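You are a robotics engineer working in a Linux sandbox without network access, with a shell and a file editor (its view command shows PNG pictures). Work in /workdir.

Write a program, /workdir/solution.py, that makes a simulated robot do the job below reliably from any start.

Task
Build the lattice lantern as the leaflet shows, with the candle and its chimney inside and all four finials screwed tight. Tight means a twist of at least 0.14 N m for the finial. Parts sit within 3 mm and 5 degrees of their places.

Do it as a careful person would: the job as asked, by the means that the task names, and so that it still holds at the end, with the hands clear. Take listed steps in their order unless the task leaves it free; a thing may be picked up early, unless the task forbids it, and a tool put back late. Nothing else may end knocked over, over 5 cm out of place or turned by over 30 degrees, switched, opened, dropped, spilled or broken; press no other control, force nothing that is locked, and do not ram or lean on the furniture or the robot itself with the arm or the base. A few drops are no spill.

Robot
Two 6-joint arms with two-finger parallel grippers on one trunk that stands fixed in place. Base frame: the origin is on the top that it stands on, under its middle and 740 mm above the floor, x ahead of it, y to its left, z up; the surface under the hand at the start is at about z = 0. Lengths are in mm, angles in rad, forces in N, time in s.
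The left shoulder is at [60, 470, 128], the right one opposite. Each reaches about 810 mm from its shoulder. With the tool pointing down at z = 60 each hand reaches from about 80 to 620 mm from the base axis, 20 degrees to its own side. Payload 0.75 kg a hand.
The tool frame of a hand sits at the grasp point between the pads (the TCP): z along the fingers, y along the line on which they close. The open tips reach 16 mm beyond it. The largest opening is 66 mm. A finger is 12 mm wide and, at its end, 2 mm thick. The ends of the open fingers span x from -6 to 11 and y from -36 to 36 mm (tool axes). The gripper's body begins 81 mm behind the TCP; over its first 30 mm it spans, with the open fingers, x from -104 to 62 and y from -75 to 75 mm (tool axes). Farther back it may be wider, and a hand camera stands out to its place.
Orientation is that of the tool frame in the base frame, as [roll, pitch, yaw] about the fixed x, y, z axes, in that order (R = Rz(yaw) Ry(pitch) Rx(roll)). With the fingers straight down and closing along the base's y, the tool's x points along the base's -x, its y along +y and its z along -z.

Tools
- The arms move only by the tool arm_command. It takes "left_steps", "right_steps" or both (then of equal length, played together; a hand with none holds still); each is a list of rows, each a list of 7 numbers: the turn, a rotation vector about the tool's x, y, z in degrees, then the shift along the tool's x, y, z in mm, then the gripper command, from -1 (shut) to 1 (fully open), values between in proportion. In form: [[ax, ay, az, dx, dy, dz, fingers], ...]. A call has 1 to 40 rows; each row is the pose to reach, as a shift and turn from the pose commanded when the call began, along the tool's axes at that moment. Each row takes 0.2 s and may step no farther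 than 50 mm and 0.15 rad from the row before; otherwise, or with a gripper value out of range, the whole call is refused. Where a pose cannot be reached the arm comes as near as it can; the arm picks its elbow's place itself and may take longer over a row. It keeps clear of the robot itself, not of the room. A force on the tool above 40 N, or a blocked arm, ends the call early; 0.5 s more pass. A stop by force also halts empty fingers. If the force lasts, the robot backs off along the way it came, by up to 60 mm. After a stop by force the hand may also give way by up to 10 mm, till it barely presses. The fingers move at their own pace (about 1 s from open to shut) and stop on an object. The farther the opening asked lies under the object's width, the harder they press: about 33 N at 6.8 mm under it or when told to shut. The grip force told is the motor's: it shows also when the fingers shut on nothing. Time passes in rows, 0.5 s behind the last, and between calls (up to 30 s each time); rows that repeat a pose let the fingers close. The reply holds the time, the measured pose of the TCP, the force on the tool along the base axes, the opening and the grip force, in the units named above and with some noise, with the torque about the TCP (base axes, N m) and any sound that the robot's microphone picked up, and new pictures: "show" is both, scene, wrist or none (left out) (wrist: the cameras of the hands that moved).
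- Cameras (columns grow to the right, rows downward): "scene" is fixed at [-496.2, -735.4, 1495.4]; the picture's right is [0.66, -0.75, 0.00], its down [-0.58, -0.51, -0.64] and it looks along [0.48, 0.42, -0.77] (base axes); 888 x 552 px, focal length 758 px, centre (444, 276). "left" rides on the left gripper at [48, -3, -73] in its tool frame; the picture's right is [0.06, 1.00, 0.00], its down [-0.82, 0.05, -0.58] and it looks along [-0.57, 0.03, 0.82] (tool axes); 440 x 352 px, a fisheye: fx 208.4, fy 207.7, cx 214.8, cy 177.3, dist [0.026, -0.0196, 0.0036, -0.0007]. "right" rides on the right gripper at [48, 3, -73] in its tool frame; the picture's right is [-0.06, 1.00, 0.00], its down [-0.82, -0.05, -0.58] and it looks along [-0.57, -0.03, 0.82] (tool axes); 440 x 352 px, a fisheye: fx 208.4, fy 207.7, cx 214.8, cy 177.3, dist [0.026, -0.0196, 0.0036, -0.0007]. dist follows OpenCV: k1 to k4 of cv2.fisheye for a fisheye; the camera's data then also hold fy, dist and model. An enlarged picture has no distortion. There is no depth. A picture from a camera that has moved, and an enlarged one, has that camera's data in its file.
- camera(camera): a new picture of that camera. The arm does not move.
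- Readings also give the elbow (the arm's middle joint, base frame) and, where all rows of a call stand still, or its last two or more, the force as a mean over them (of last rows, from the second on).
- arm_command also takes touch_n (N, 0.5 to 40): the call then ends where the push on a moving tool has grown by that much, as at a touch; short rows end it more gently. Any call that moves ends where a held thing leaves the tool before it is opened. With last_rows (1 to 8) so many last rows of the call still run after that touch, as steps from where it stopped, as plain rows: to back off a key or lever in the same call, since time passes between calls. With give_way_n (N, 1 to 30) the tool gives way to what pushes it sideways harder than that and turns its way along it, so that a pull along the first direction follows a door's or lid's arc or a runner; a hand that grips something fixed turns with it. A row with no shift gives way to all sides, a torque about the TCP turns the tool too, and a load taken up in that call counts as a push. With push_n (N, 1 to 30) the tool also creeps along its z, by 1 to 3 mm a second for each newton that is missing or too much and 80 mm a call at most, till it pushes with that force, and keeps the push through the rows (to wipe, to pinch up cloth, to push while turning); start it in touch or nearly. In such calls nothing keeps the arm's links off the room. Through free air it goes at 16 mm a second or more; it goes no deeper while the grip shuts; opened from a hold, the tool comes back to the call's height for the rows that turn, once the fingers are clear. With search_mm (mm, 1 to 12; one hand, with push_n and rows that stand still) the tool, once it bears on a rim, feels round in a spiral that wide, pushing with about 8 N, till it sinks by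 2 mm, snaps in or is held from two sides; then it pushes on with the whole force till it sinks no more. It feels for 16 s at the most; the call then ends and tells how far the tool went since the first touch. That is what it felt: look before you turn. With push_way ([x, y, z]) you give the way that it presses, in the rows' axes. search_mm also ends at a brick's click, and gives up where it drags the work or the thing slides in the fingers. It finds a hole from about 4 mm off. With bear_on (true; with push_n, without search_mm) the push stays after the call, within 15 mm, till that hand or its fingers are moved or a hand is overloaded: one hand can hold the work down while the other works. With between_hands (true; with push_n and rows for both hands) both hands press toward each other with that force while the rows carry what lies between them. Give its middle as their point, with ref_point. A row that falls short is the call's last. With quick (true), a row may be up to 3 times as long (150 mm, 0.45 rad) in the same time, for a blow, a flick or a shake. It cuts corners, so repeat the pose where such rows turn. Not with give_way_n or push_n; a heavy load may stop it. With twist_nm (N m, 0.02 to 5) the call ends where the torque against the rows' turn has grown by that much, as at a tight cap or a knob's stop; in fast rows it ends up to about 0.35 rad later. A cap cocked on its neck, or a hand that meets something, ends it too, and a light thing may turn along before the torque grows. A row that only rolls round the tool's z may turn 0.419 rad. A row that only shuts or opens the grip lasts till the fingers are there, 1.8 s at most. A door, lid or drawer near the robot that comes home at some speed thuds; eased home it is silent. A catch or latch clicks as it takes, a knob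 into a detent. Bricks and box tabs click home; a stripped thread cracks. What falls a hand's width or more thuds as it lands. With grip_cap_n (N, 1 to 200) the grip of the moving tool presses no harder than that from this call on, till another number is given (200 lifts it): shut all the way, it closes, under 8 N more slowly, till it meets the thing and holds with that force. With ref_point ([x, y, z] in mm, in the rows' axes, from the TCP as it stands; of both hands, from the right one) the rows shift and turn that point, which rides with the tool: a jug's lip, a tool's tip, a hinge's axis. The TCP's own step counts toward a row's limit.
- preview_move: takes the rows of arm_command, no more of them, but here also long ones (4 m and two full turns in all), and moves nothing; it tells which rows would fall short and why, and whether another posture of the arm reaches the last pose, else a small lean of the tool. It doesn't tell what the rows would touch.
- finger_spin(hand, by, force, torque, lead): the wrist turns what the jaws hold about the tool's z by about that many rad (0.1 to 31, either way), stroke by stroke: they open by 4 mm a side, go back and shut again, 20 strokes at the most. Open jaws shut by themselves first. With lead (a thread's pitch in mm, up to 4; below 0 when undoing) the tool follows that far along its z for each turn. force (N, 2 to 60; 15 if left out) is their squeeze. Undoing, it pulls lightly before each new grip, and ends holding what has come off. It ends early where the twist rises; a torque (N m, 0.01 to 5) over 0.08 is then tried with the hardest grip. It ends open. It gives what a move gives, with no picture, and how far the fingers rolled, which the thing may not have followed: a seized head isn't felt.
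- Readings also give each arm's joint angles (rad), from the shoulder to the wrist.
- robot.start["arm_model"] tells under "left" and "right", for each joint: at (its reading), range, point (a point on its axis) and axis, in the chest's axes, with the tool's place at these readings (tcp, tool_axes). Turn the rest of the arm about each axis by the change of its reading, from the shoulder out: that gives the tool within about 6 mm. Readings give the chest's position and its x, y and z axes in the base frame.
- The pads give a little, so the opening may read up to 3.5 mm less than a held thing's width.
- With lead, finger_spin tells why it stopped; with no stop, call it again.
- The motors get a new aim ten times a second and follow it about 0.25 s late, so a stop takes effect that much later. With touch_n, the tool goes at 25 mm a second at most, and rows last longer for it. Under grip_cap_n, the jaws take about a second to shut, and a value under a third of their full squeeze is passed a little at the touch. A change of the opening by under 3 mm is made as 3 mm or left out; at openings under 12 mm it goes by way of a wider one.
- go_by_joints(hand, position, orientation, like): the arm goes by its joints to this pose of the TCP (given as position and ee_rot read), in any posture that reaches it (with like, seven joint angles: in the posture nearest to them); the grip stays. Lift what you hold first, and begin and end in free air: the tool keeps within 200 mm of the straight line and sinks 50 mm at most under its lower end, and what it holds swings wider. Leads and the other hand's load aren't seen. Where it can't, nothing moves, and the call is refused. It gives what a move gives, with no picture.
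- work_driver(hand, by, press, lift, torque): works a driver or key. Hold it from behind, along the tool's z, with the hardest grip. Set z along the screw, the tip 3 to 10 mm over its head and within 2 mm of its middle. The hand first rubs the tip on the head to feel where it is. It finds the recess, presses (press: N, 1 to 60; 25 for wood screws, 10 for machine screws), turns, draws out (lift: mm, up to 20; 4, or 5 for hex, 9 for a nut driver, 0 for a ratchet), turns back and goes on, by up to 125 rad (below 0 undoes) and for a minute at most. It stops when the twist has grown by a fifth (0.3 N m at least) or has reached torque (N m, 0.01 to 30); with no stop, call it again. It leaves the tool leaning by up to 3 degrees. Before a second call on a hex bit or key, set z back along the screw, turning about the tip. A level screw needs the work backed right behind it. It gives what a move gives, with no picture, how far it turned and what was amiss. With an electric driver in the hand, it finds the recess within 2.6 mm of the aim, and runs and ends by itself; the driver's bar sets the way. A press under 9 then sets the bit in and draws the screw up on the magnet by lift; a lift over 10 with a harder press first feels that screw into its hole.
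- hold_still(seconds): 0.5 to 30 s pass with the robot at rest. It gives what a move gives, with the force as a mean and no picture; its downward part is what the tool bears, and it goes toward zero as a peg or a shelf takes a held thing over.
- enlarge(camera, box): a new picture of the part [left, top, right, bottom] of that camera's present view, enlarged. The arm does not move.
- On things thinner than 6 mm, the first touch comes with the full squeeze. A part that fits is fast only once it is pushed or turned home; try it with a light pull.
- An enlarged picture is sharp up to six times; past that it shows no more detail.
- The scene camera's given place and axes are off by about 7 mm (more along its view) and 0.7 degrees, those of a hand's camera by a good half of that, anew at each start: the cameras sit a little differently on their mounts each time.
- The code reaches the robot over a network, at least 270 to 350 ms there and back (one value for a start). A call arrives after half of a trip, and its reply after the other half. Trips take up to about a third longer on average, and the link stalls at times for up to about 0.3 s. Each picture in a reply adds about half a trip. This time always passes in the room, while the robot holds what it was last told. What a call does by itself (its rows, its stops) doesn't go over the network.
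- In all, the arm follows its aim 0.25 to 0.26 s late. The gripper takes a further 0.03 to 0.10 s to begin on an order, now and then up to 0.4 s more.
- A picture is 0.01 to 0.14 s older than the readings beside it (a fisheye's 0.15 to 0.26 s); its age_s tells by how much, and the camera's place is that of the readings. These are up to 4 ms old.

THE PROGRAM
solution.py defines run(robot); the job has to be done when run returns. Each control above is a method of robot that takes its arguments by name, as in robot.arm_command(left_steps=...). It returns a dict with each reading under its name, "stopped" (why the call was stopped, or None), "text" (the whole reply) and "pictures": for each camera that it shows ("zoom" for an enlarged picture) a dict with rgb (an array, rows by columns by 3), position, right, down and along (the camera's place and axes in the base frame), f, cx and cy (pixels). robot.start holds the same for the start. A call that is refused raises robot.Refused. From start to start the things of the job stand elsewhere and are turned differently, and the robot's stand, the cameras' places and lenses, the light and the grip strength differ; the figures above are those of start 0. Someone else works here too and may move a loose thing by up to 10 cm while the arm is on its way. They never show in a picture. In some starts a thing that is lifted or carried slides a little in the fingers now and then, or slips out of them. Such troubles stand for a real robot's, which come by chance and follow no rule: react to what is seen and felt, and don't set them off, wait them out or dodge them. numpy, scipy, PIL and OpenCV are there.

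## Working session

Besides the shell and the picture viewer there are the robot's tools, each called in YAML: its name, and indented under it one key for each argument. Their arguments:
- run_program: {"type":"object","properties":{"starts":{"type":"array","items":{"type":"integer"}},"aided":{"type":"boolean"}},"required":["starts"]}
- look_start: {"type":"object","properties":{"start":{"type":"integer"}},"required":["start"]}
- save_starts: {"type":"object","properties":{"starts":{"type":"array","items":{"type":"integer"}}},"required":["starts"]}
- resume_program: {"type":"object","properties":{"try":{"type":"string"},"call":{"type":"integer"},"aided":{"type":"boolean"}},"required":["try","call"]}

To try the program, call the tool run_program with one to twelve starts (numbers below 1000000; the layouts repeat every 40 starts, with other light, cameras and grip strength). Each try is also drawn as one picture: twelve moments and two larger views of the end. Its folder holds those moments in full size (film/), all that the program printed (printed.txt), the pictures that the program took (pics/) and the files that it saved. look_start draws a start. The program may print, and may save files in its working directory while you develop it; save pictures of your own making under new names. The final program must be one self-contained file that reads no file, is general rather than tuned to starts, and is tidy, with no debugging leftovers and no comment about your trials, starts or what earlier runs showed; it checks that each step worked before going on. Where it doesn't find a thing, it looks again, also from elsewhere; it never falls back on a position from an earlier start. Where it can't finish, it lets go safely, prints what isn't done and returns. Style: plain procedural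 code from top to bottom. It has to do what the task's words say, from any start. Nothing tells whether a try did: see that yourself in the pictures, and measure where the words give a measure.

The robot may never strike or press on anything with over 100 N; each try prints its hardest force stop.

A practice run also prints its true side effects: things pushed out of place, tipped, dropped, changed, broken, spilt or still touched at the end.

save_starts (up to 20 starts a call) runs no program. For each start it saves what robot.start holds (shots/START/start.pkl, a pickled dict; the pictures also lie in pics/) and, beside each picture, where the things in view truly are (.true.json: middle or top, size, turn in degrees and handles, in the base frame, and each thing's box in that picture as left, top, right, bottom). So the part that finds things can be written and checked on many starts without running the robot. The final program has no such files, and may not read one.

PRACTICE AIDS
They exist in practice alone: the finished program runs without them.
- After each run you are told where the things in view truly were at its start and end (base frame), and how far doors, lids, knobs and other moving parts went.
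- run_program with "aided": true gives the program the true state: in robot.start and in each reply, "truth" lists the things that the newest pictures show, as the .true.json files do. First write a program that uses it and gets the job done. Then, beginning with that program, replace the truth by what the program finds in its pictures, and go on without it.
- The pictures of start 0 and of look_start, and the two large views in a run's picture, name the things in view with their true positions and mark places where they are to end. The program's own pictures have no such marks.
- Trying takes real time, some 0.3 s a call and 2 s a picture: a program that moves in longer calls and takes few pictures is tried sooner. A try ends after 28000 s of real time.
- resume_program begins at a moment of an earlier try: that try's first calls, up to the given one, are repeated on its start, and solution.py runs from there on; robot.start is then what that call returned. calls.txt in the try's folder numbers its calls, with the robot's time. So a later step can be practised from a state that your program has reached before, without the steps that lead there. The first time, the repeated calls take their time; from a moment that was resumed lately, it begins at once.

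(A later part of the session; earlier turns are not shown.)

```bash
cd /workdir && cat src/g_grasp.py src/h_handle.py src/i_job.py
```

```text
# ---------------------------------------------------------------- choosing grasps

PAD = np.array([3.0, 0.0, 10.0])
LIFT = 45.0


def pinches(width, spots, tilts, twists=(0,)):
    """Poses of the tool in a part's own axes: the pads at a spot, the hand tilted from the part's top by so many
    degrees and, over a part that lies, twisted about the vertical."""
    return [{"width": width, "tilt": tilt, "merit": -0.04 * abs(tilt - 15) - 0.15 * abs(twist),
             "grip": pose(spot) @ turn(x=np.radians(twist)) @ turn(y=np.pi + np.radians(tilt)) @ pose(-PAD)}
            for spot, tilt, twist in product(spots, tilts, twists)]


PARTS = {  # the grip force, the equal turns round the part's axis, the lean in degrees from which it rights itself
    kind: {"squeeze": squeeze, "turns": turns, "rocks": rocks, "pinches": ways} for kind, squeeze, turns, rocks, ways in (
        ("rod", 33, 24, 0, pinches(5, [(0, 0, 142)], range(-20, 31, 10))),
        ("cup", 20, 24, 0, pinches(60, [(0, 0, 12)], range(-30, 41, 10))),
        ("candle", 15, 24, 8, pinches(32, [(0, 0, 49)], range(-110, 111, 10))),
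        ("chimney", 15, 24, 0, pinches(52, [(0, 0, 92)], range(-110, 111, 10))),
        ("post", 33, 4, 0, pinches(22, [(0, 0, 115)], [-90, *range(-65, 66, 5), 90])),
        ("post foot", 0, 4, 0, pinches(22, [(0, 0, 76)], range(-10, 21, 5))),
        ("panel", 33, 2, 0, pinches(5, [(x, 0, 112) for x in (0, -25, 25)], range(-90, 91, 10))),
        ("frame", 33, 4, 0, pinches(30, [(0, 52, 7.5), (0, -52, 7.5)], range(-30, 31, 10))),
        ("hood", 25, 4, 0, pinches(23, [(0, 0, 42)], range(-30, 41, 10))),
        ("finial", 25, 24, 24, pinches(21, [(-3, 0, 9)], [0]) + pinches(21, [(1, 0, 9)], [30, 60, 70])
         + pinches(21, [(-1, 0, 9)], [-30, -60, -70]) + pinches(21, [(0, 0, 6)], [100, 130, 160, -100, -130, -160])
         + pinches(25, [(0, 0, 6)], [70, 100, 130, -70, -100, -130], [25, -25])
         + pinches(30, [(0, 0, 13)], [70, 100, 130, -70, -100, -130], [55, -55])
         + pinches(30, [(0, y, 13) for y in (0, -4, 4)], [95, -95], [90])))}


def surroundings(*left_out):
    """The solids of everything else, and of the loose things alone."""
    others = all_but(*left_out)
    return bodies(others), bodies([thing for thing in others if thing["kind"] not in ("room", "board")])


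def merit(hand, tool, heights, opening, solids):
    """How good it is to move the hand straight up or down through these heights above the pose tool."""
    postures = [reach(hand, shift(z=height) @ tool) for height in heights] if abs(tool[2, 1]) < 0.3 else [None]
    if any(joints is None for joints in postures) or np.ptp(postures, axis=0).max() > 1.2:
        return -np.inf
    room = 20.0
    for joints in postures:
        parts = arm_parts(hand, joints, opening)
        room = min(gap(parts[1:3], solids[0], room), gap(parts[3:], solids[1], room) + 3)
        if room < 4 or gap(parts[3:], solids[0], 0) < 0:
            return -np.inf
    return 12 * np.log(room / 20) + min(map(comfort, postures)) - 100 * tool[2, 1] ** 2


def best_turn(way, grip, T, heights, spare, solids):
    """Of the poses in which a thing at T looks the same, the one that suits the grip best, with its merit."""
    turns = PARTS[way["thing"]["kind"]]["turns"]
    level = np.arctan2(T[2, 1], T[2, 0]) if turns > 4 else 0
    poses = [T @ turn(z=level + 2 * np.pi * k / turns) for k in range(turns)]
    merits = [merit(way["hand"], S @ grip, heights, min(66, way["width"] + spare), solids) for S in poses]
    return max(merits), poses[np.argmax(merits)]


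def ranked(plans):
    return sorted([plan for plan in plans if plan["merit"] > -np.inf], key=lambda plan: -plan["merit"])


def best_of(plans):
    if not plans:
        raise Setback("no hand can take the part as it lies")
    return plans[0]


def takings(thing, solids, tilts=(0, 180), hands=HANDS):
    """The ways to take a thing where it is, the best first. Lying posts and chimneys have no upper end."""
    kind, poses, found = thing["kind"], [thing["T"]], []
    if kind in ("post", "chimney") and lean_of(thing["T"]) > 1:
        poses.append(end_for_end(thing))
    for hand, pinch, T in product(hands, PARTS[kind]["pinches"], poses):
        if tilts[0] <= abs(pinch["tilt"]) <= tilts[1]:
            way = dict(pinch, hand=hand, thing=thing)
            worth, start = best_turn(way, pinch["grip"], T, (0, LIFT / 2, LIFT), 14, solids)
            found.append(dict(way, merit=pinch["merit"] + worth, start=start))
    return ranked(found)


def moves(ways, goal, solids, hover=LIFT, drops=(0,), rocks=0):
    """The ways that also serve to lower the thing to goal from hover mm above, and let it go some drop higher."""
    found = []
    for way, drop in product(ways, drops):
        lean = np.clip(np.radians(abs(way["tilt"]) - 38) - lean_of(goal), 0, np.radians(rocks))
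        rock, raised = turn(y=-np.sign(way["tilt"]) * lean), shift(z=way["width"] / 2 * np.sin(lean) * (1 + lean_of(goal)))
        worth, end = best_turn(way, rock @ way["grip"], raised @ goal, np.linspace(drop, hover, 4), 8, solids)
        found.append(dict(way, merit=way["merit"] + worth - 0.4 * drop, end=end @ rock, drop=drop))
    return ranked(found)


def free_spots(thing, radius, solids, hands):
    """Level places out of the lantern's way with room for a thing, those at the easiest reach of the hands first."""
    spots, random = [], np.random.default_rng(CELL["calls"])
    for x, y in random.uniform((105, -480), (470, 380), (500, 2)):
        levels = ground(np.array(square(radius + 12, 0, x, y)))
        if np.ptp(levels) == 0 and np.abs((x, y) - HOME).max() > 115 + radius:
            T = shift(x, y, levels[0])
            if gap([{"kind": "finial", "T": T}], solids[1], radius + 25) >= radius + 25:
                spots.append(T)
    return sorted(spots, key=lambda T: max(abs(length((T - SHOULDERS[hand])[:2, 3]) - 380) for hand in hands))


def moves_aside(thing, hands, lying=False):
    """Ways to stand or lay a thing on a free spot from which one of the hands can take it on."""
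    kind, solids, found = thing["kind"], surroundings(thing), []
    ways, corners = takings(thing, solids, (0, 180 if lying else 90)), SHAPES[kind]["corners"]
    ways = [way for hand in HANDS for way in [way for way in ways if way["hand"] == hand][:5]]
    lean = turn(y=np.radians(RESTS[kind][int(lying)][0]))
    rest = pose(-middle_of({"kind": kind, "T": lean}) * (1, 1, 0) - UP * apply(lean, corners)[:, 2].min()) @ lean
    for hand in hands if ways else ():
        shared = [hand] if any(way["hand"] == hand for way in ways) else HANDS
        for count, spot in enumerate(free_spots(thing, length(apply(rest, corners)[:, :2]).max(), solids, shared)[:80]):
            if count < 12 or not found:
                goal = spot @ turn(z=np.arctan2(*(SHOULDERS[hand] - spot)[1::-1, 3]) + 0.5 * (count % 3 - 1)) @ rest
                for onward in takings({"kind": kind, "T": goal}, solids, (60, 60) if lying else (0, 0), [hand])[:1]:
                    found += [dict(plan, merit=plan["merit"] + onward["merit"])
                              for plan in moves(ways, goal, solids, rocks=PARTS[kind]["rocks"])]
    return ranked(found)



# ---------------------------------------------------------------- taking things and putting them in place

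def miss(hand, T, point):
    """How far a point (tool frame) is from where it would be with the tool at T."""
    return difference(T @ pose(point), tool_pose(hand) @ pose(point))


def steer(hand, T, point, within, tries=5):
    for _ in range(tries):
        if length(miss(hand, T, point) * (1, 1, 0.2, 20, 20, 40)) < within:
            break
        servo(hand, T, point)


def squeeze(plan):
    set_fingers(plan["hand"], 0, PARTS[plan["thing"]["kind"]]["squeeze"])
    if not min(plan["width"] - 4.5, 0.55 * plan["width"]) < ARMS[plan["hand"]]["width"] < plan["width"] + 4:
        raise Setback(f"the fingers missed the {plan['thing']['kind']}")


def close_in(hand, tool):
    """Lower the open fingers to the pose tool."""
    move_straight(hand, shift(z=18) @ tool)
    steer(hand, shift(z=16) @ tool, PAD, 1.5, 3)
    move_straight(hand, shift(z=1) @ tool, 6)
    steer(hand, tool, PAD, 0.7, 3)


def grasp(plan):
    hand, thing = plan["hand"], plan["thing"]
    arm, kind = ARMS[hand], thing["kind"]
    park(OTHER[hand])
    thing["T"] = plan["start"]
    travel(hand, posture(hand, shift(z=LIFT) @ thing["T"] @ plan["grip"]), min(66.0, plan["width"] + 14.0))
    spread = [2, 2, 0.5, 0.015, 0.015, 0.04] if lean_of(thing["T"]) < 0.1 else [2, 2, 1, 0.04, 0.04, 0.05]
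    if refit(look_at(around(thing, 15), (hand, "scene")), [thing], [freedom([thing], spread)], (7, 2.5, 1.5)) < 0.3:
        raise Setback(f"the {kind} is not where it was")
    close_in(hand, thing["T"] @ plan["grip"])
    squeeze(plan)
    arm.update(held=thing, grasp=inverse(tool_pose(hand)) @ thing["T"])
    plan["start"] = thing["T"]


def rise(hand, height):
    """Go straight up by that height, or by as much of it as is in reach."""
    while height > 10 and reach(hand, shift(z=height) @ tool_pose(hand), 0.05) is None:
        height -= 10
    move_straight(hand, shift(z=height) @ tool_pose(hand), 8)


def let_go(plan, height=LIFT):
    arm = ARMS[plan["hand"]]
    arm["held"] = None
    set_fingers(plan["hand"], arm["opening"] or max(plan["width"], arm["width"]) + 8)
    rise(plan["hand"], height)


def set_down(plan, T):
    """Bring the held thing to the pose T on the table, and let it go."""
    hand = plan["hand"]
    tool = shift(z=2.5 if lean_of(T) > 1 else 0) @ T @ inverse(ARMS[hand]["grasp"])
    travel(hand, posture(hand, shift(z=LIFT) @ tool))
    move_straight(hand, shift(z=22) @ tool, 8)
    steer(hand, shift(z=20) @ tool, ARMS[hand]["grasp"][:3, 3], 1, 3)
    move_straight(hand, tool, 3)
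    steer(hand, tool, PAD, 0.3, 1)
    let_go(plan)


def check_place(hand, thing):
    """Look how a thing has come to rest under the hand, and search for it where it is not there."""
    found = pin_down(thing, look_at(around(thing, 35), (hand, "scene")))
    log('PLACE', thing['kind'], middle_of(found) - middle_of(thing), np.degrees(lean_of(found['T'])), found['support'])
    thing["T"] = found["T"]
    if not is_sure(found) or (thing["kind"] == "candle" and lean_of(thing["T"]) > 1):
        rise(hand, 100)
        find_again(thing)


def locate(views, thing, spread, about=None, axes=None):
    """Fit the lantern and then a thing at it to the same views, so that the one is known closely against the other."""
    base, seated = CELL["base"], [other for other in all_but(thing) if "seat" in other]
    marks = [other for other in seated if other["kind"] in GUIDES.values()]
    frees = ([freedom([base] + seated, [1.5, 1.5, 0, 0, 0, 0.015])] + unsure(views)
             + [freedom([mark], [0.15, 0.15, 0, 0.001, 0.001, 0.004]) for mark in marks])
    fit(views, [base] + marks, THINGS, frees, (6, 2))
    free = freedom([thing], spread, about, axes)
    fit(views, [thing], THINGS, [free], (4 * max(spread), 2.5))
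    fit(views, [thing, base] + marks, THINGS, [free] + frees, (1.5,))


def measure(hand, seat, slip):
    """Find where the held thing lies in the fingers, and where the lantern is."""
    arm, tool = ARMS[hand], tool_pose(hand)
    points = np.vstack([around(arm["held"], 12), ball(apply(place_of(seat), (0, 0, seat["entry"] - 10)), 45)])
    locate(look_at(points, (hand, OTHER[hand], "scene")), arm["held"], slip * np.array([1, 0.4, 1, 0.008, 0.025, 0.008]),
           apply(tool, PAD), tool[:3, :3])
    arm["grasp"] = inverse(tool) @ arm["held"]["T"]


SEATS = [{"kind": kind, "T": T, "entry": entry, "depth": depth, "hover": hover} for kind, entry, depth, hover, places in (
    ("cup", 4, 4, 130, [shift(z=22)]), ("candle", 8, 8, 90, [shift(z=26)]), ("chimney", 14, 9, 85, [shift(z=26)]),
    ("post", 146, 9, 162, [shift(x, y, 16) for y in (-52, 52) for x in (52, -52)]),
    ("panel", 119, 9, 145, [turn(z=k * np.pi / 2) @ shift(0, -52, 22) for k in (0, 1, 3, 2)]),
    ("frame", 21, 9, 38, [shift(z=141)]), ("finial", 9, 4.5, 26, [shift(x, y, 153) for x, y in RODS]),
    ("hood", 6, 6, 50, [shift(z=147)])) for T in places]
GUIDES = {"candle": "cup", "chimney": "cup", "panel": "post", "hood": "frame"}


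def place_of(seat):
    """Where a part belongs, given the play of the parts that guide it."""
    T = CELL["base"]["T"] @ seat["T"]
    guides = [thing for thing in THINGS if "seat" in thing and thing["kind"] == GUIDES.get(seat["kind"])
              and length(difference(thing["T"], T)[:2]) < 60]
    tops = [apply(guide["T"] - CELL["base"]["T"] @ guide["seat"]["T"], UP * SHAPES[guide["kind"]]["corners"].max(0))
            for guide in guides]
    return shift(*np.mean(tops, 0)[:2]) @ T if guides else T


def tool_over(hand, seat, height):
    return place_of(seat) @ shift(z=height) @ inverse(ARMS[hand]["grasp"])


def height_over(thing, seat):
    return thing["T"][2, 3] - place_of(seat)[2, 3]


def sway(hand, T, sizes):
    """Press towards T while the hand sways to and fro through it, in ever new directions."""
    command = commands_for(hand, [posture(hand, T)])[0]
    k = np.arange(24)[:, None]
    swings = np.sin(np.pi * k / 23) * np.cos([1.0, 1.0, 0, 0.9, 0.9, 0.7] * k) * np.cos(0.3 * k - np.pi / 2 * np.arange(6))
    send(hand, [nudged(command, swing * sizes) for swing in swings])


def enter(hand, seat):
    """Start the held thing into its seat."""
    arm, entry, depth = ARMS[hand], seat["entry"], seat["depth"]
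    for attempt in range(4):
        move_straight(hand, tool_over(hand, seat, entry + 7), 8)
        measure(hand, seat, 1)
        steer(hand, tool_over(hand, seat, entry + 3), arm["grasp"][:3, 3], 0.6)
        for height in (entry, entry - 2, entry - 4, entry - depth):
            if height_over(arm["held"], seat) > max(height, 1.0):
                servo(hand, tool_over(hand, seat, max(height, height_over(arm["held"], seat) - 4)), arm["grasp"][:3, 3], 0.8)
        for size in (2, 3):
            if height_over(arm["held"], seat) > entry - depth / 2:
                sway(hand, tool_over(hand, seat, entry - 6), np.array([size, size, 0, 0, 0, 0.01]))
        if height_over(arm["held"], seat) < entry - depth / 2:
            return
        move_straight(hand, tool_over(hand, seat, entry + 14), 8)
    raise Setback(f"the {seat['kind']} does not go in")


def push_home(hand, seat, drop):
    arm, kind = ARMS[hand], seat["kind"]
    if height_over(arm["held"], seat) > drop + 30:
        set_fingers(hand, 0, 4)
        while height_over(arm["held"], seat) > drop + 12:
            before = height_over(arm["held"], seat)
            move_straight(hand, tool_over(hand, seat, max(drop + 8, before - 30)), 5)
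            if height_over(arm["held"], seat) > before - 2:
                raise Setback(f"the {kind} sticks")
    move_straight(hand, tool_over(hand, seat, drop - 1), 4)
    if not drop and height_over(arm["held"], seat) > 1:
        sway(hand, tool_over(hand, seat, -2), np.array([1.5, 1.5, 0, 0.015, 0.015, 0.04]))


def jog(seat):
    """Shake a post low down between half open fingers, so that it drops from the rim into its pocket."""
    post, foot = seat["part"], {"kind": "post foot", "T": place_of(seat) @ shift(z=6)}
    plan = best_of(takings(foot, surroundings(post)))
    hand, grip = plan["hand"], inverse(place_of(seat)) @ plan["start"] @ plan["grip"]
    seat["hand"] = hand
    park(OTHER[hand])
    travel(hand, posture(hand, shift(z=80) @ place_of(seat) @ grip), 36)
    locate(look_at(around(post, 30), (hand, "scene")), post, [1, 1, 1, 0.01, 0.01, 0.03], middle_of(post))
    tool, corners = place_of(seat) @ grip, [(0, 0), (4, 4), (-4, -4), (0, 0), (4, -4), (-4, 4), (0, 0)]
    close_in(hand, tool)
    set_fingers(hand, 25)
    follow(hand, [posture(hand, shift(*spot) @ tool) for a, b in zip(corners, corners[1:]) for spot in np.linspace(a, b, 7)])
    set_fingers(hand, 36)
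    rise(hand, 70)


def roll(hand, angle, stride, **options):
    """Roll the wrist to that angle."""
    by = angle - ARMS[hand]["joints"][5]
    send(hand, [ARMS[hand]["command"] @ turn(z=a) for a in np.linspace(0, by, 2 + int(abs(by) / stride))[1:]], **options)


def screw(plan):
    """Turn a finial down stroke by stroke till it stands a twist well over the one asked for."""
    hand, seat, finial = plan["hand"], plan["seat"], plan["thing"]
    arm = ARMS[hand]
    arm["held"] = None
    park(OTHER[hand])
    for stroke in range(12):
        try:
            roll(hand, 2.75, 0.14, twist_nm=0.2)
        except Setback:
            for _ in range(6):
                roll(hand, arm["joints"][5] + 0.02, 0.01)
                log('  twist', arm['twist'], arm['joints'][5], lead_of(hand)[5])
                if arm["twist"] > 0.22:
                    seat["tight"] = True
                    return
        set_fingers(hand, 34)
        roll(hand, -2.8, 0.4)
        finial["T"] = place_of(seat) @ shift(z=max(0, 4 - 0.7 * stroke))
        locate(look_at(ball(finial["T"][:3, 3], 60), (hand, "scene")), finial, [0.3, 0.3, 1.5, 0, 0, 0])
        log('  H', height_over(finial, seat), np.degrees(yaw_of(CELL['base']['T'])))
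        upright = turn(z=np.arctan2(*tool_pose(hand)[1::-1, 0])) @ turn(x=np.pi)
        steer(hand, pose(apply(place_of(seat), (0, 0, 20.5))) @ upright, (0, 0, 12), 0.6, 4)
        squeeze(plan)
    raise Setback("the finial does not get tight")


def insert(plan):
    """Take a part to its seat, or take hold again of one that is not yet home."""
    hand, thing, seat = plan["hand"], plan["thing"], plan["seat"]
    seat["T"] = seat["T"] @ inverse(place_of(seat)) @ plan["end"]
    grasp(plan)
    if "part" not in seat:
        rise(hand, LIFT)
        postures = [posture(hand, tool_over(hand, seat, z)) for z in (seat["entry"], plan["drop"], seat["hover"])]
        travel(hand, postures[-1])
        watch(OTHER[hand], apply(place_of(seat), (0, 0, seat["entry"] + 5)), postures)
        measure(hand, seat, 2.5)
        enter(hand, seat)
        seat["part"], thing["seat"] = thing, seat
    if seat["kind"] == "finial":
        screw(plan)
    else:
        push_home(hand, seat, plan["drop"])
    let_go(plan, LIFT if seat["entry"] > 100 else max(LIFT, seat["hover"]))


def is_seated(seat, hand):
    """Look whether the part that the hand has let go sits in its seat."""
    thing = seat["part"]
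    if ARMS[OTHER[hand]]["parked"]:
        watch(OTHER[hand], apply(place_of(seat), (0, 0, seat["entry"] + 5)), [ARMS[hand]["joints"]])
    views, results = look_at(around(thing, 30), (*HANDS, "scene")), []
    for thing["T"] in (place_of(seat) @ shift(z=2), thing["T"]):
        locate(views, thing, [1, 1, 3, 0.015, 0.015, 0.06], middle_of(thing))
        results.append((thing["support"], inverse(place_of(seat)) @ thing["T"]))
    support, offset = max(results, key=lambda result: result[0])
    thing["T"], period = place_of(seat) @ offset, 2 * np.pi / PARTS[seat["kind"]]["turns"]
    twisted = period > 1 and abs((yaw_of(offset) + period / 2) % period - period / 2) > 0.06
    log("RESULT", thing["kind"], difference(offset, np.eye(4)) * DEG, [r[0].round(2) for r in results])
    if support < 0.3:
        find_again(thing)
    elif length(offset[:2, 3]) < 2.3 and offset[2, 3] < 1.8 and lean_of(offset) < 0.045 and not twisted:
        return seat["kind"] != "finial" or "tight" in seat
    elif seat["kind"] not in ("post", "panel", "frame", "finial"):
        del thing["seat"], seat["part"]
    return False


# ---------------------------------------------------------------- the job

def plans_for(seat):
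    """Ways to get on with a seat: a move straight to it or, failing that, to a spot from where it can go on."""
    kind, goal = seat["kind"], place_of(seat)
    tilts = (0, {"finial": 0, "panel": 90}.get(kind, 70))
    if "part" in seat:
        period = 2 * np.pi / PARTS[kind]["turns"]
        return [dict(way, seat=seat, drop=0, end=goal @ turn(z=round(yaw_of(inverse(goal) @ way["start"]) / period) * period))
                for way in takings(seat["part"], surroundings(seat["part"]), tilts)]
    hands = [hand for hand in HANDS if SIDE[hand] * seat["T"][1, 3] > -10]
    loose = sorted([thing for thing in THINGS if thing["kind"] == kind and "seat" not in thing],
                   key=lambda thing: -SIDE[hands[0]] * thing["T"][1, 3])
    drops = (0, 10, 20, 30) if kind in ("post", "panel") else (0,)
    plans = ranked([dict(plan, seat=seat) for thing in loose for solids in [surroundings(thing)]
                    for plan in moves(takings(thing, solids, tilts), goal, solids, seat["hover"], drops)])
    for thing in loose if kind != "panel" else ():
        plans = plans or moves_aside(thing, hands) or plans_to_free(thing)
    return plans


def plans_to_free(thing):
    """Ways to move a thing to any open place, or else to move away a neighbour that is in the way of that."""
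    plans = moves_aside(thing, HANDS) or (moves_aside(thing, HANDS, True) if lean_of(thing["T"]) > 1 else [])
    for other in all_but(thing) if not plans and not takings(thing, surroundings(thing)) else ():
        if other["kind"] in MOVABLE and "seat" not in other and takings(thing, surroundings(thing, other)):
            plans = plans or moves_aside(other, HANDS, lean_of(other["T"]) > 1)
    return plans


def carry_out(plans):
    plan = CELL["under way"] = best_of(plans)
    log("PLAN", plan["thing"]["kind"], plan["hand"], 'tilt', plan["tilt"], 'drop', plan["drop"], 'merit %.0f' % plan["merit"], plan['start'][:3, 3].round(), 'lean %d' % np.degrees(lean_of(plan['start'])), 'seat' if 'seat' in plan else plan['end'][:3, 3].round())
    if "seat" in plan:
        plan["seat"]["hand"] = plan["hand"]
        insert(plan)
    else:
        grasp(plan)
        rise(plan["hand"], LIFT)
        set_down(plan, plan["end"])
    del CELL["under way"]
    if "seat" not in plan:
        check_place(plan["hand"], plan["thing"])


def recover():
    """After a move that broke off: put back what is still held, draw back, and find out where the part is."""
    if "under way" not in CELL:
        return
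    plan = CELL["under way"]
    hand, thing, seat = plan["hand"], plan["thing"], plan.get("seat")
    if ARMS[hand]["adrift"]:
        fix_command(hand)
    held = ARMS[hand]["held"] and ARMS[hand]["width"] > plan["width"] / 2
    over = seat and length(difference(thing["T"], place_of(seat))[:2]) < 10
    if over and (not held or height_over(thing, seat) < seat["entry"] - seat["depth"] / 2):
        seat["part"], thing["seat"] = thing, seat
    if held and "seat" not in thing and thing["kind"] != "rod":
        set_down(plan, plan["start"])
    else:
        let_go(plan, 130 if over and seat["entry"] < 100 else LIFT)
    del CELL["under way"]
    if "seat" not in thing and thing["kind"] != "rod":
        check_place(hand, thing)


def persist(step, tries):
    """Repeat a step till it reports that it is done."""
    for _ in range(tries):
        try:
            recover()
            if step():
                return
        except (Setback, CELL["robot"].Refused) as setback:
            print(f"Trying again: {setback}."); log('SETBACK', setback)
    raise Setback("it did not work in many tries")


def fill(seat):
    """One move towards filling a seat. Tells whether it is filled."""
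    if "part" in seat and is_seated(seat, seat["hand"]):
        return True
    if missing(seat["kind"]):
        look_for([seat["kind"]], [WORK_AREA])
    if "part" in seat and seat["kind"] == "post":
        jog(seat)
    else:
        carry_out(plans_for(seat))
    return False


HOME = np.array([283.0, 2.0])
MOVABLE = ("cup", "candle", "chimney", "hood", "finial")


def draw_near():
    """One move towards having the base where both hands reach all of it. Tells whether it is there."""
    base, plans = CELL["base"], []
    for thing in [thing for thing in THINGS if thing["kind"] in MOVABLE]:
        built = {"kind": "lantern" if thing["kind"] in ("finial", "hood") else "base", "T": shift(*HOME, 12)}
        if gap([thing], bodies([built])) < 12 or not takings(thing, (bodies([built, ROOM]), bodies([built]))):
            plans = plans or plans_to_free(thing)
    finials = [thing for thing in THINGS if thing["kind"] == "finial"]
    solids, pulls = surroundings(base, *finials)[1], [(base["T"], None)]
    for (x, y), angle in product(RODS, np.radians([0, -22, 22, -45, 45])):
        way = apply(turn(z=angle), unit((x, y, 0)))
        for distance in range(5, 35 if angle else 100, 5):
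            T = base["T"] @ pose((x, y, 0) + distance * way) @ turn(z=distance * np.sin(angle) / 225) @ shift(-x, -y)
            if gap([dict(base, T=T)], solids) < min(7, gap([base], solids)):
                break
            pulls.append((T, shift(x, y)))

    def cost(T, corner):
        crowding = sum(max(0, 95 - np.abs(apply(inverse(T), middle_of(finial))).max()) for finial in finials)
        return length(T[:2, 3] - HOME) ** 2 / 30 + 500 * yaw_of(T) ** 2 + crowding ** 2 / 14 + 2.5 * (corner is not None)

    T, corner = min(pulls, key=lambda pull: cost(*pull))
    if plans:
        carry_out(plans)
    elif corner is not None:
        pull({"kind": "rod", "T": base["T"] @ corner}, shift(*((T - base["T"]) @ corner)[:2, 3]))
    return not plans and corner is None


def pull(rod, motion):
    plan = CELL["under way"] = best_of(takings(rod, surroundings()))
    base, hand, before = CELL["base"], plan["hand"], rod["T"]
    grasp(plan)
    move_straight(hand, shift(z=2) @ motion @ tool_pose(hand), 4)
    let_go(plan)
    del CELL["under way"]
    base["T"] = shift(*(rod["T"] - before)[:2, 3]) @ base["T"]
    free = freedom([base], [3, 3, 0, 0, 0, 0.1], rod["T"][:3, 3])
    refit(look_at(around(base, 25), (hand, "scene")), [base], [free], (25, 8, 3, 1.5))
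    log('BASE', base['T'][:2, 3], np.degrees(yaw_of(base['T'])))


def begin(robot):
    pictures = robot.start["pictures"]
    CELL.update(robot=robot, calls=-1, lenses=pictures, scene=camera_pose(pictures["scene"]))
    for hand in HANDS:
        ARMS[hand] = {"stand": SHOULDERS[hand], "zero": np.zeros(6), "held": None, "opening": 66.0,
                      "adrift": True, "parked": False}
    take_readings(robot.start)
    for hand, arm in ARMS.items():
        arm["mount"] = arm["given mount"] = inverse(arm["read"]) @ camera_pose(pictures[hand])
    THINGS[:] = [ROOM, UNKNOWN]


def get_bearings():
    park_both()
    find_base()
    calibrate()
    THINGS.append(CELL["base"])
    return True


def take_stock():
    """Find the parts. Finials that are hidden now can wait till the board is clearer."""
    look_for(COUNTS, [WORK_AREA])
    if any(missing(kind) for kind in COUNTS if kind != "finial"):
        return False
    THINGS.extend([{"kind": "holder", "T": thing["T"]} for thing in THINGS if thing["kind"] == "panel"])
    return True
```

```bash
cd /workdir && for f in tools/hooks.py tools/env.py tools/m_screw.py tools/main.py tools/build.sh tools/sub.py tools/dv.sh tools/ev.sh tools/show.py tools/dry.py tools/plan_test.py tools/id_test.py; do echo "#### $f"; cat $f; done; diff tools/m_screw.py /tmp/m_screw.py; diff tools/main.py /tmp/main.py; ls runs | tail -30; ls -la runs/025_start3; df -h /workdir
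```

```text
#### tools/hooks.py
# ---- development hooks (never in the final program)
import pickle, time, traceback, os
np.set_printoptions(suppress=True, linewidth=220, precision=2)
def log(*a):
    with open('dev.txt', 'a') as f: print(CELL.get('calls'), *a, file=f)
def dump(name, obj):
    with open(name, 'ab') as f: pickle.dump(obj, f)
def state(): return ({k: v for k, v in CELL.items() if k != 'robot'} | {'lenses': {c: dict(l, rgb=np.broadcast_to(np.uint8(0), l['rgb'].shape[:2] + (0,))) for c, l in CELL['lenses'].items()}}, ARMS, THINGS)
def checkpoint(tag):
    log('CHECKPOINT', tag, 'cpu', round(time.process_time())); dump('states.pkl', (CELL['calls'], tag, state()))
def restore(robot, blob):
    c, a, t = pickle.loads(blob); CELL.update(c, robot=robot); ARMS.update(a); THINGS[:] = [{'unknown': UNKNOWN, 'room': ROOM}.get(x['kind'], x) for x in t]
def slim(v): return {k: x for k, x in v.items() if k not in ('rgb', 'seat', 'maps')}
_snap = snap; ZOOMS = []
def snap(camera, points):
    vs = _snap(camera, points)
    for v in vs: v['call'] = CELL['calls']; ZOOMS.append(0); v['zoom'] = len(ZOOMS) - 1; dump('views.pkl', slim(v))
    return vs
_fit = fit
QUIET = []
def fit(views, targets, things, frees, reaches=(6, 2.5, 1.5)):
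    before = [t['T'] for t in targets]; vb = [v['T'] for v in views]
    s = _fit(views, targets, things, frees, reaches)
    if not QUIET and reaches[-1] < 2:
        log(' fit', ' '.join('%s %.2f' % (t['kind'], t.get('support', 0)) for t in targets[:2]), '|', ' '.join('%s%s %.2f/%d' % (v.get('camera', '?')[0], v.get('call'), v.get('support', 0), v.get('seen', 0)) for v in views[:4]), '|',
            *[np.round(f['basis'] @ f['moved'] * [1, 1, 1, 57.3, 57.3, 57.3], 1) for f in frees[:2]])
        dump('fits.pkl', dict(call=CELL['calls'], views=[slim(v) for v in views], targets=[slim(t) for t in targets], things=[slim(t) for t in things], before=before, vb=vb))
    return s
_take = take_readings
def take_readings(reply):
    r = _take(reply); CELL['reply'] = {k: v for k, v in reply.items() if k not in ('pictures', 'arm_model')}
    dump('reads.pkl', dict(CELL['reply'], call=CELL['calls']))
    if reply['stopped']: log('STOPPED', reply['stopped'])
    return r
_adjust = adjust
def adjust(s):
    m = _adjust(s); CELL['misfits'] = (len(m),len(s)); return m
DEG = np.array([1, 1, 1, 57.3, 57.3, 57.3])
_servo = servo
def servo(hand, T, point, *a, **k):
    e0 = miss(hand, T, point); r = _servo(hand, T, point, *a, **k); e1 = miss(hand, T, point)
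    log('  servo', np.round(e1[:3], 1), 'z %.1f' % apply(tool_pose(hand), point)[2])
    return r
_set_fingers = set_fingers
def set_fingers(hand, *a, **k):
    _set_fingers(hand, *a, **k); log('  fingers', hand, a, ARMS[hand]['width'], CELL['reply'][hand + '_grasp_force'], CELL['reply'].get('sound', ''))
_send = send
def send(h, poses, **k):
    J = lambda T: joints_for(inverse(SHOULDERS[h]) @ T)
    q0, c0 = ARMS[h]['joints'], J(ARMS[h]['command'])
    _send(h, poses, **k)
    dump('moves.pkl', dict(call=CELL['calls'], hand=h, q0=q0, c0=c0, rows=[J(T) for T in poses[-4:]], n=len(poses), q1=ARMS[h]['joints'], held=ARMS[h]['held'] and ARMS[h]['held']['kind']))
_pin = pin_down
def pin_down(guess, views):
    QUIET.append(1); t = _pin(guess, views); QUIET.pop()
    vs = [v for v in views if inside(v, project(v, middle_of(t)), -20)]
    dump('pins.pkl', dict(call=CELL['calls'], views=[slim(v) for v in vs], targets=[slim(t)], things=[slim(x) for x in THINGS]))
    return t
_survey = survey
def survey(area):
    vs = _survey(area); dump('surveys.pkl', dict(call=CELL['calls'], area=area, views=[slim(v) for v in vs], things=[slim(x) for x in THINGS])); log('SURVEY', np.round(area).ravel()); return vs
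def _wrap(name):
    f = globals()[name]
    def g(hand, T, *a, **k):
        r = f(hand, T, *a, **k); point = ARMS[hand]['grasp'][:3, 3] if ARMS[hand]['held'] else PAD
        log('  ' + name[:5], '->', np.round(miss(hand, T, point) * DEG, 1), 'z %.1f' % apply(tool_pose(hand), point)[2], 'lead', np.round(lead_of(hand) * 1000).astype(int), 'Fz %d' % CELL['reply'][hand + '_ft_force'][2])
        return r
    globals()[name] = g
_wrap('sway'); _wrap('move_straight')
def relink():
    for t in THINGS:
        if 'seat' in t:
            k = min(range(len(SEATS)), key=lambda k: 1000 * (SEATS[k]['kind'] != t['kind']) + length(difference(SEATS[k]['T'], t['seat']['T'])[:2])); SEATS[k] = t['seat']
#### tools/env.py
import os,glob
os.environ['OMP_NUM_THREADS']='1'
exec(compile(''.join(open(f).read() for f in sorted(glob.glob('/workdir/src/[a-y]_*.py'))),'/workdir/solution.py','exec'))
exec(open('/workdir/tools/dev.py').read())
def loads(f):
    out=[]
    with open(f,'rb') as h:
        while True:
            try: out.append(pickle.load(h))
            except EOFError: return out
def rundir(run): return sorted(glob.glob(f'/workdir/runs/{run}'))[-1]
def reload_view(run,v):
    c=loadpic(zooms(run)[v['zoom']]); return {**make_view(c,v['T']),**v}
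def set_state(run,call=10**9):
    n,tag,(c,a,t)=[s for s in loads(rundir(run)+'/states.pkl') if s[0]<=call][-1]
    CELL.clear(); CELL.update(c); ARMS.update(a); THINGS[:]=[{'unknown': UNKNOWN, 'room': ROOM}.get(x['kind'], x) for x in t]; return n,tag
class Fake:
    """ideal arms, no pictures"""
    Refused=ValueError
    def __init__(s,start): s.start=start; s.r=dict(start); s.T={h:pose(start[h+'_position'],Rotation.from_euler('xyz',start[h+'_ee_rot']).as_matrix()) for h in HANDS}; s.rows=0; s.n=0
    def out(s):
        for h in HANDS: s.r[h+'_position']=s.T[h][:3,3]; s.r[h+'_ee_rot']=Rotation.from_matrix(s.T[h][:3,:3]).as_euler('xyz')
        s.n+=1; return s.r
    def go_by_joints(s,hand,position,orientation): s.T[hand]=pose(position,Rotation.from_euler('xyz',orientation).as_matrix()); return s.out()
    def arm_command(s,**k):
        for h in HANDS:
            if h+'_steps' in k:
                P=[np.eye(4)]+[nudged(np.eye(4),np.r_[r[3:6],np.radians(r[:3])]) for r in k[h+'_steps']]
                for a,b in zip(P,P[1:]): d=difference(a,b); assert length(d[:3])<=50 and (length(d[3:])<=.15 or length(d[:5])<1e-6 and abs(d[5])<.419),d
                s.T[h]=s.T[h]@P[-1]; s.rows+=len(P)-1; s.r[h+'_width']=33*(1+k[h+'_steps'][-1][6])
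        return s.out()

def zooms(run): return sorted(glob.glob(rundir(run)+'/pics/*zoom.png'),key=lambda f:int(os.path.basename(f).split('_')[0]))
class Replay:
    Refused=ValueError
    def __init__(s,run):
        s.start=pickle.load(open('/workdir/shots/%d/start.pkl'%int(rundir(run).split('start')[1]),'rb')); s.R=loads(rundir(run)+'/reads.pkl')[1:]; s.Z=zooms(run)
    def arm_command(s,**k): return s.R.pop(0)
    go_by_joints=arm_command
    def enlarge(s,**k): return {'pictures':{'zoom':loadpic(s.Z.pop(0))}}
#### tools/m_screw.py
def screw(plan):
    hand, seat, finial = plan["hand"], plan["seat"], plan["thing"]
    arm = ARMS[hand]; k = CELL['nf'] = CELL.get('nf', -1) + 1
    arm["held"] = None
    park(OTHER[hand])
    def tell(tag): log('  twist', tag, '%.2f j %.3f lead %.3f' % (arm['twist'], arm['joints'][5], lead_of(hand)[5]), arm['width'], CELL['reply'].get('sound', ''))
    for stroke in range(12):
        try:
            if k == 0 and stroke >= 6:
                while arm['joints'][5] < 2.6:
                    roll(hand, arm['joints'][5] + 0.15, 0.05); tell('step')
                    if arm['twist'] > 0.12: raise Setback('felt')
            else:
                roll(hand, 2.75, 0.07 if stroke >= 6 and k < 3 else 0.14, twist_nm=0.12 if k == 1 else 0.2); tell('end')
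        except Setback:
            tell('stop')
            for _ in range(14):
                send(hand, [arm['command'] @ turn(z=0.01), arm['command'] @ turn(z=0.02), arm['command'] @ turn(z=0.02)]); tell('on')
                if arm["twist"] > 0.24:
                    seat["tight"] = True
                    log('TEXT', CELL['reply']['text'][:600].replace('\n', ' '))
                    return
        set_fingers(hand, 34)
        if arm['adrift']: fix_command(hand)
        roll(hand, -2.8, 0.4)
        finial["T"] = place_of(seat) @ shift(z=max(0, 4 - 0.7 * stroke))
        locate(look_at(ball(finial["T"][:3, 3], 60), (hand, "scene")), finial, [0.3, 0.3, 1.5, 0, 0, 0])
        log('  H', stroke, '%.1f yaw %.1f' % (height_over(finial, seat), np.degrees(yaw_of(CELL['base']['T']))), CELL['base']['T'][:2, 3])
        upright = turn(z=np.arctan2(*tool_pose(hand)[1::-1, 0])) @ turn(x=np.pi)
        steer(hand, pose(apply(place_of(seat), (0, 0, 20.5))) @ upright, (0, 0, 12), 0.6, 4)
        squeeze(plan)
    raise Setback("the finial does not get tight")
#### tools/main.py
def run(robot):
    try:
        begin(robot); persist(get_bearings,3); log(CELL['misfits']); checkpoint('calibrated')
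        persist(take_stock,3); checkpoint('stock')
        if LAST>=0: persist(draw_near,16); checkpoint('towed')
        failed=[]
        for k,seat in enumerate(SEATS[:max(0,LAST)]):
            try: persist(lambda: fill(seat),TRIES)
            except Setback:
                failed.append(k); log('FAILED', k, seat['kind'])
                if len(failed)>2: raise
            checkpoint('seat%d'%k)
        recover(); park_both(); print('ALL DONE' if not failed else 'FAILED %s'%failed)
    except Exception: log(traceback.format_exc()); print(traceback.format_exc()[-200:]); checkpoint('end')
LAST=17; TRIES=8
#### tools/build.sh
#!/bin/bash
# tools/build.sh main.py  -> dev solution.py
cd /workdir; cat src/[a-y]_*.py tools/hooks.py "$@" > solution.py; python3 -m py_compile solution.py
#### tools/sub.py
def sub(p,a,b):
    import glob
    p=glob.glob('/workdir/src/%s_*.py'%p)[0] if len(p)==1 else p
    s=open(p).read(); assert s.count(a)==1,(p,a,s.count(a)); open(p,'w').write(s.replace(a,b))
def subdef(p,name,new):
    """replace the whole top-level def"""
    import glob,re
    p=glob.glob('/workdir/src/%s_*.py'%p)[0] if len(p)==1 else p
    s=open(p).read(); m=re.search(r'^def %s\(.*?(?=^\S|\Z)'%name,s,re.S|re.M); assert m,(p,name)
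    open(p,'w').write(s[:m.start()]+(new.strip('\n')+'\n\n\n' if new else '')+s[m.end():])
#### tools/dv.sh
#!/bin/bash
cat /workdir/runs/$1/dev.txt | sed 's/  */ /g; s/\[ /[/g; s/ \]/]/g; s/-0\. /0 /g; s/-0\.\]/0]/g; s/\. / /g; s/\.\]/]/g; s/\b0\././g' | cut -c1-${2:-190}
#### tools/ev.sh
#!/bin/bash
# tools/ev.sh RUN FROM TO [pattern]
/workdir/tools/dv.sh $1 ${W:-140} | sed 's/np.float64//g; s/lead \[[^]]*\]//; s/\(\.[0-9][0-9]\)[0-9]\+/\1/g' | awk -v a=$2 -v b=$3 '$1>=a && $1<=b' | grep -E "${4:-SURVEY|ID|WICK|PLAN|PLACE|RESULT|SETBACK|BASE|FAILED}" | uniq -f1
#### tools/show.py
# tools/show.py RUN call [call..]  -> overlays of the fits made at those calls
exec(open('/workdir/tools/env.py').read())
run=sys.argv[1]; F=loads(rundir(run)+'/fits.pkl'); ims=[]; L=[]
for c in sys.argv[2:]:
    f=[f for f in F if f['call']==int(c)][-1]
    for v in f['views'][:4]:
        V=reload_view(run,v); sc=520/V['rgb'].shape[0]; im=overlay(V,f['targets'] if not os.environ.get('RAW') else [],f['things'],sc)
        w=im.shape[1]; im=im[:,max(0,w//2-260):w//2+260]; ims.append(im); L.append('%s %s'%(v['camera'],v['call']))
sheet(ims,3 if len(ims)!=4 else 2,labels=L)
#### tools/dry.py
# dry run of the handling code with ideal arms and no pictures: tools/dry.py START [extra.py]
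exec(open('/workdir/tools/plan_test.py').read().rsplit("OUT=[]",1)[0])
DEG=1; s=int(sys.argv[1])
world(s); st=pickle.load(open('/workdir/shots/%d/start.pkl'%s,'rb')); CELL['robot']=Fake(st); CELL['base']['T']=shift(*HOME,12); CELL['reply']={'text':''}
for h in HANDS: ARMS[h].update(adrift=True,parked=False)
take_readings(st)
def friction(j): return np.zeros((2,6))
def look_at(*a): return []
def refit(*a): return 1
def locate(v,t,*a,**k): t['support']=1; CELL['base']['support']=1
def squeeze(p): set_fingers(p['hand'],p['width']); ARMS[p['hand']]['opening']=0
def check_place(hand,t):
    l=lean_of(t['T']); want=np.radians(RESTS[t['kind']][int(l>1)][0]); ax=unit(np.cross(UP,t['T'][:3,2])); m=middle_of(t)
    t['T']=pose(m)@turn(*ax*(want-l))@pose(-m)@t['T']; t['T']=shift(z=ground(m[None])[0]-apply(t['T'],SHAPES[t['kind']]['corners'])[:,2].min())@t['T']
def log(*a):
    if a[0] in('PLAN','SETBACK','FAILED'): print(*a)
for f in sys.argv[2:]: exec(open(f).read())
_roll=roll
def roll(hand,angle,stride,**k):
    _roll(hand,angle,stride,**k); CELL['n']=CELL.get('n',0)+1
    if CELL['n']>15 and angle>0: CELL['n']=0; CELL['robot'].r[hand+'_wrist_torque']=[0,0,.3]; raise Setback('twist')
    CELL['robot'].r[hand+'_wrist_torque']=[0,0,0]
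def is_seated(seat,hand):
    seat['part']['T']=place_of(seat); seat['n']=seat.get('n',0)+1
    return seat['n']>(seat['kind'] in('post','frame') or seat is SEATS[8])
for seat in SEATS:
    if seat["kind"]=="finial": pickle.dump(({k:v for k,v in CELL.items() if k!="robot"},ARMS,THINGS),open("/tmp/dry.pkl","wb"))
    persist(lambda: fill(seat),8)
print(CELL['robot'].rows,CELL['robot'].n)
#### tools/plan_test.py
exec(open('/workdir/tools/det_test.py').read().split("if __name__")[0])
import copy
def log(*a): pass
S0=copy.deepcopy(SEATS)
def world(s):
    set_state('013_start3'); SEATS[:]=copy.deepcopy(S0); rnd=np.random.default_rng(s)
    for h in HANDS: ARMS[h].update(stand=SHOULDERS[h],zero=np.zeros(6),parked=True)
    T=truths.load(s%40); p=min([x['centre'] for x in T if x['name']=='grooved post'],key=lambda c:c[1])
    CELL['base']={'kind':'base','T':shift(p[0]-55,p[1]-150,12)}; CELL['board']={'kind':'board','T':shift(p[0]-77,p[1]-150,0)}
    THINGS[1:]=[CELL['base'],CELL['board']]
    for x in T:
        g={'kind':NAME[x['name']]}; g['T']=turn(z=np.radians(x['yaw']) if x['tilt']<3 else rnd.uniform(-3,3))@turn(x=np.radians(x['tilt']))
        if 3<=x['tilt']<30 or x['tilt']>115:
            d=np.array(x['centre'][:2])-CELL['board']['T'][:2,3]; e=np.abs(np.abs(d)-(148,375)); n=np.eye(3)[e.argmin()]*np.sign(d[e.argmin()])
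            g['T']=turn(*np.cross(UP,n)*np.radians(x['tilt']))@turn(z=np.radians(x['yaw']))
        g['T']=pose(x['centre']-middle_of(g))@g['T']; THINGS.append(g)
        if g['kind']=='panel': THINGS.append({'kind':'holder','T':g['T']})
    while missing('finial'):
        g={'kind':'finial','T':shift(rnd.uniform(110,480),rnd.uniform(-400,340),11)@turn(z=rnd.uniform(-3,3))@turn(x=1.78)}; g['T'][2,3]+=ground(g['T'][None,:3,3])[0]
        if gap([g],surroundings()[1])>18 and gap([g],surroundings()[0])>-2 and np.ptp(ground(around(g,5)))==0 and min(length((g['T']-SHOULDERS[h])[:2,3]) for h in HANDS)<540: THINGS.append(g)
OUT=[]
def carry_out(plans):
    if not plans: raise Setback('none')
    p=plans[0]; t=p['thing']
    if 'seat' in p:
        t.update(T=p['end'],seat=p['seat']); p['seat']['part']=t; p['seat']['T']=inverse(CELL['base']['T'])@p['end']
        if p['merit']<-35 and t['kind']!='finial' or lean_of(p['start'])>1: OUT.append('%s(%d,%d,%d)'%(t['kind'][:3],p['merit'],p['tilt'],p['drop']))
    else:
        t['T']=p['end']; l=lean_of(t['T']); want=np.radians(RESTS[t['kind']][int(l>1)][0]); ax=unit(np.cross(UP,t['T'][:3,2])); m=middle_of(t)
        t['T']=pose(m)@turn(*ax*(want-l))@pose(-m)@t['T']; t['T']=shift(z=ground(m[None])[0]-apply(t['T'],SHAPES[t['kind']]['corners'])[:,2].min())@t['T']
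        OUT.append('%s%s%s%d'%(t['kind'][:3] if t['kind']!='finial' else '','_' if lean_of(t['T'])>1 else '>',p['hand'][0],p['tilt']))
def pull(rod,motion):
    if not takings(rod,surroundings()): raise Setback('rod')
    b=CELL['base']; r=(rod['T']-b['T'])[:3,3]; d=motion[:3,3]; p=rod['T'][:3,3]
    b['T']=motion@pose(p)@turn(z=np.cross(r,d)[2]/16600)@pose(-p)@b['T']; OUT.append('P')
    for t in THINGS:
        while t['kind']=='finial' and gap([t],bodies([b]))<0: t['T']=pose(2*unit(d))@t['T']; OUT[-1]+='!'
if __name__=='__main__':
  for s in eval(sys.argv[1]):
    world(s); OUT[:]=[]; t0=time.time(); seat={'kind':'tow'}
    try:
        for _ in range(14):
            CELL['calls']+=1
            if draw_near(): break
        OUT.append(str(CELL['base']['T'][:2,3].round().astype(int)))
        for seat in SEATS:
            for _ in range(6):
                CELL['calls']+=1
                if 'part' not in seat: carry_out(plans_for(seat))
            if 'part' not in seat: raise Setback('loop')
    except Setback as e: 
        OUT.append('FAIL %s %s'%(seat['kind'],e)); pickle.dump((CELL,ARMS,THINGS),open('/tmp/fail%d.pkl'%s,'wb'))
        for t in THINGS:
            if t['kind']==seat['kind'] and 'seat' not in t: OUT.append('%s ax%s %s'%(middle_of(t).round(),t['T'][:3,2],[(w['hand'],w['tilt'],w['width'],int(w['merit'])) for w in takings(t,surroundings(t))]))
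    print(s,'%ds'%(time.time()-t0),*OUT,flush=True)
#### tools/id_test.py
# tools/id_test.py RUN.. : search + pin_down on the first survey; * = matches a true thing
exec(open('/workdir/tools/det_test.py').read().split("if __name__")[0])
import resource
for run in sys.argv[1:]:
    s=int(run.split('start')[1])%40; S=loads(rundir(run)+'/surveys.pkl')[0]; set_state(run,S['call']-1); V=[reload_view(run,v) for v in S['views']]; TR=truth(s)
    t00=time.process_time(); find_board(V); print('==',run,'board %.2f %ds'%(CELL['board']['support'],time.process_time()-t00))
    for kind in COUNTS:
        t0=time.process_time(); G=distinct(search(kind,V,THINGS,patches(WORK_AREA,100),resting_turns(kind)[:6 if kind=='post' else 99],4),COUNTS[kind]+2,22); t1=time.process_time(); out=[]
        for g in G:
            if not has_room(g) and THINGS[-1]['kind']==kind and 0: continue
            p=pin_down(g,V); ok=any(k==kind and length(c-middle_of(p))<9 for k,c,_ in TR)
            out.append('%d/%d%s'%(100*g['score'],100*p['support'],('*' if has_room(p) else 'd') if ok else '?%d%s'%(p['seen'],'r' if has_room(p) else '') if p['support']>.42 else ''))
            if (ok or kind=='finial' and p['support']>.48) and has_room(p): THINGS.append(p)
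        print('',kind[:3],*out,'MISSING' if missing(kind) else '',end=';')
    print('\n  total %ds %dMB'%(time.process_time()-t00,resource.getrusage(0).ru_maxrss//1024),flush=True)
015_start3
016_start3
017_start3
018_start3
019_start3
020_start3
021_start19
022_start19
023_start0
023_start14
023_start25
023_start6
024_start1
024_start10
024_start11
024_start12
024_start2
024_start4
024_start5
024_start7
024_start8
024_start9
025_start0
025_start1
025_start14
025_start20
025_start3
025_start5
025_start8
025_start9
total 7500
drwxr-xr-x  2 agent agent    4096 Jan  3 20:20 .
drwxr-xr-x 57 agent agent    4096 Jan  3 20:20 ..
-rw-r--r--  1 agent agent   30193 Jan  1  1970 calls.txt
-rw-r--r--  1 agent agent   65848 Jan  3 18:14 dev.txt
-rw-r--r--  1 agent agent 1793658 Jan  1  1970 film.png
-rw-r--r--  1 agent agent 1731426 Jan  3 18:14 fits.pkl
-rw-r--r--  1 agent agent  619438 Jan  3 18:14 moves.pkl
-rw-r--r--  1 agent agent  482900 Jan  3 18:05 pins.pkl
-rw-r--r--  1 agent agent      55 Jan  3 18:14 printed.txt
-rw-r--r--  1 agent agent 1698233 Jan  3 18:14 reads.pkl
-rw-r--r--  1 agent agent   87228 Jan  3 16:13 solution.py
-rw-r--r--  1 agent agent  249895 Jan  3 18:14 states.pkl
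-rw-r--r--  1 agent agent   64882 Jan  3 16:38 surveys.pkl
-rw-r--r--  1 agent agent  819605 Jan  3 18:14 views.pkl
Filesystem      Size  Used Avail Use% Mounted on
/dev/vda        252G  1.8G   80G   3% /
```

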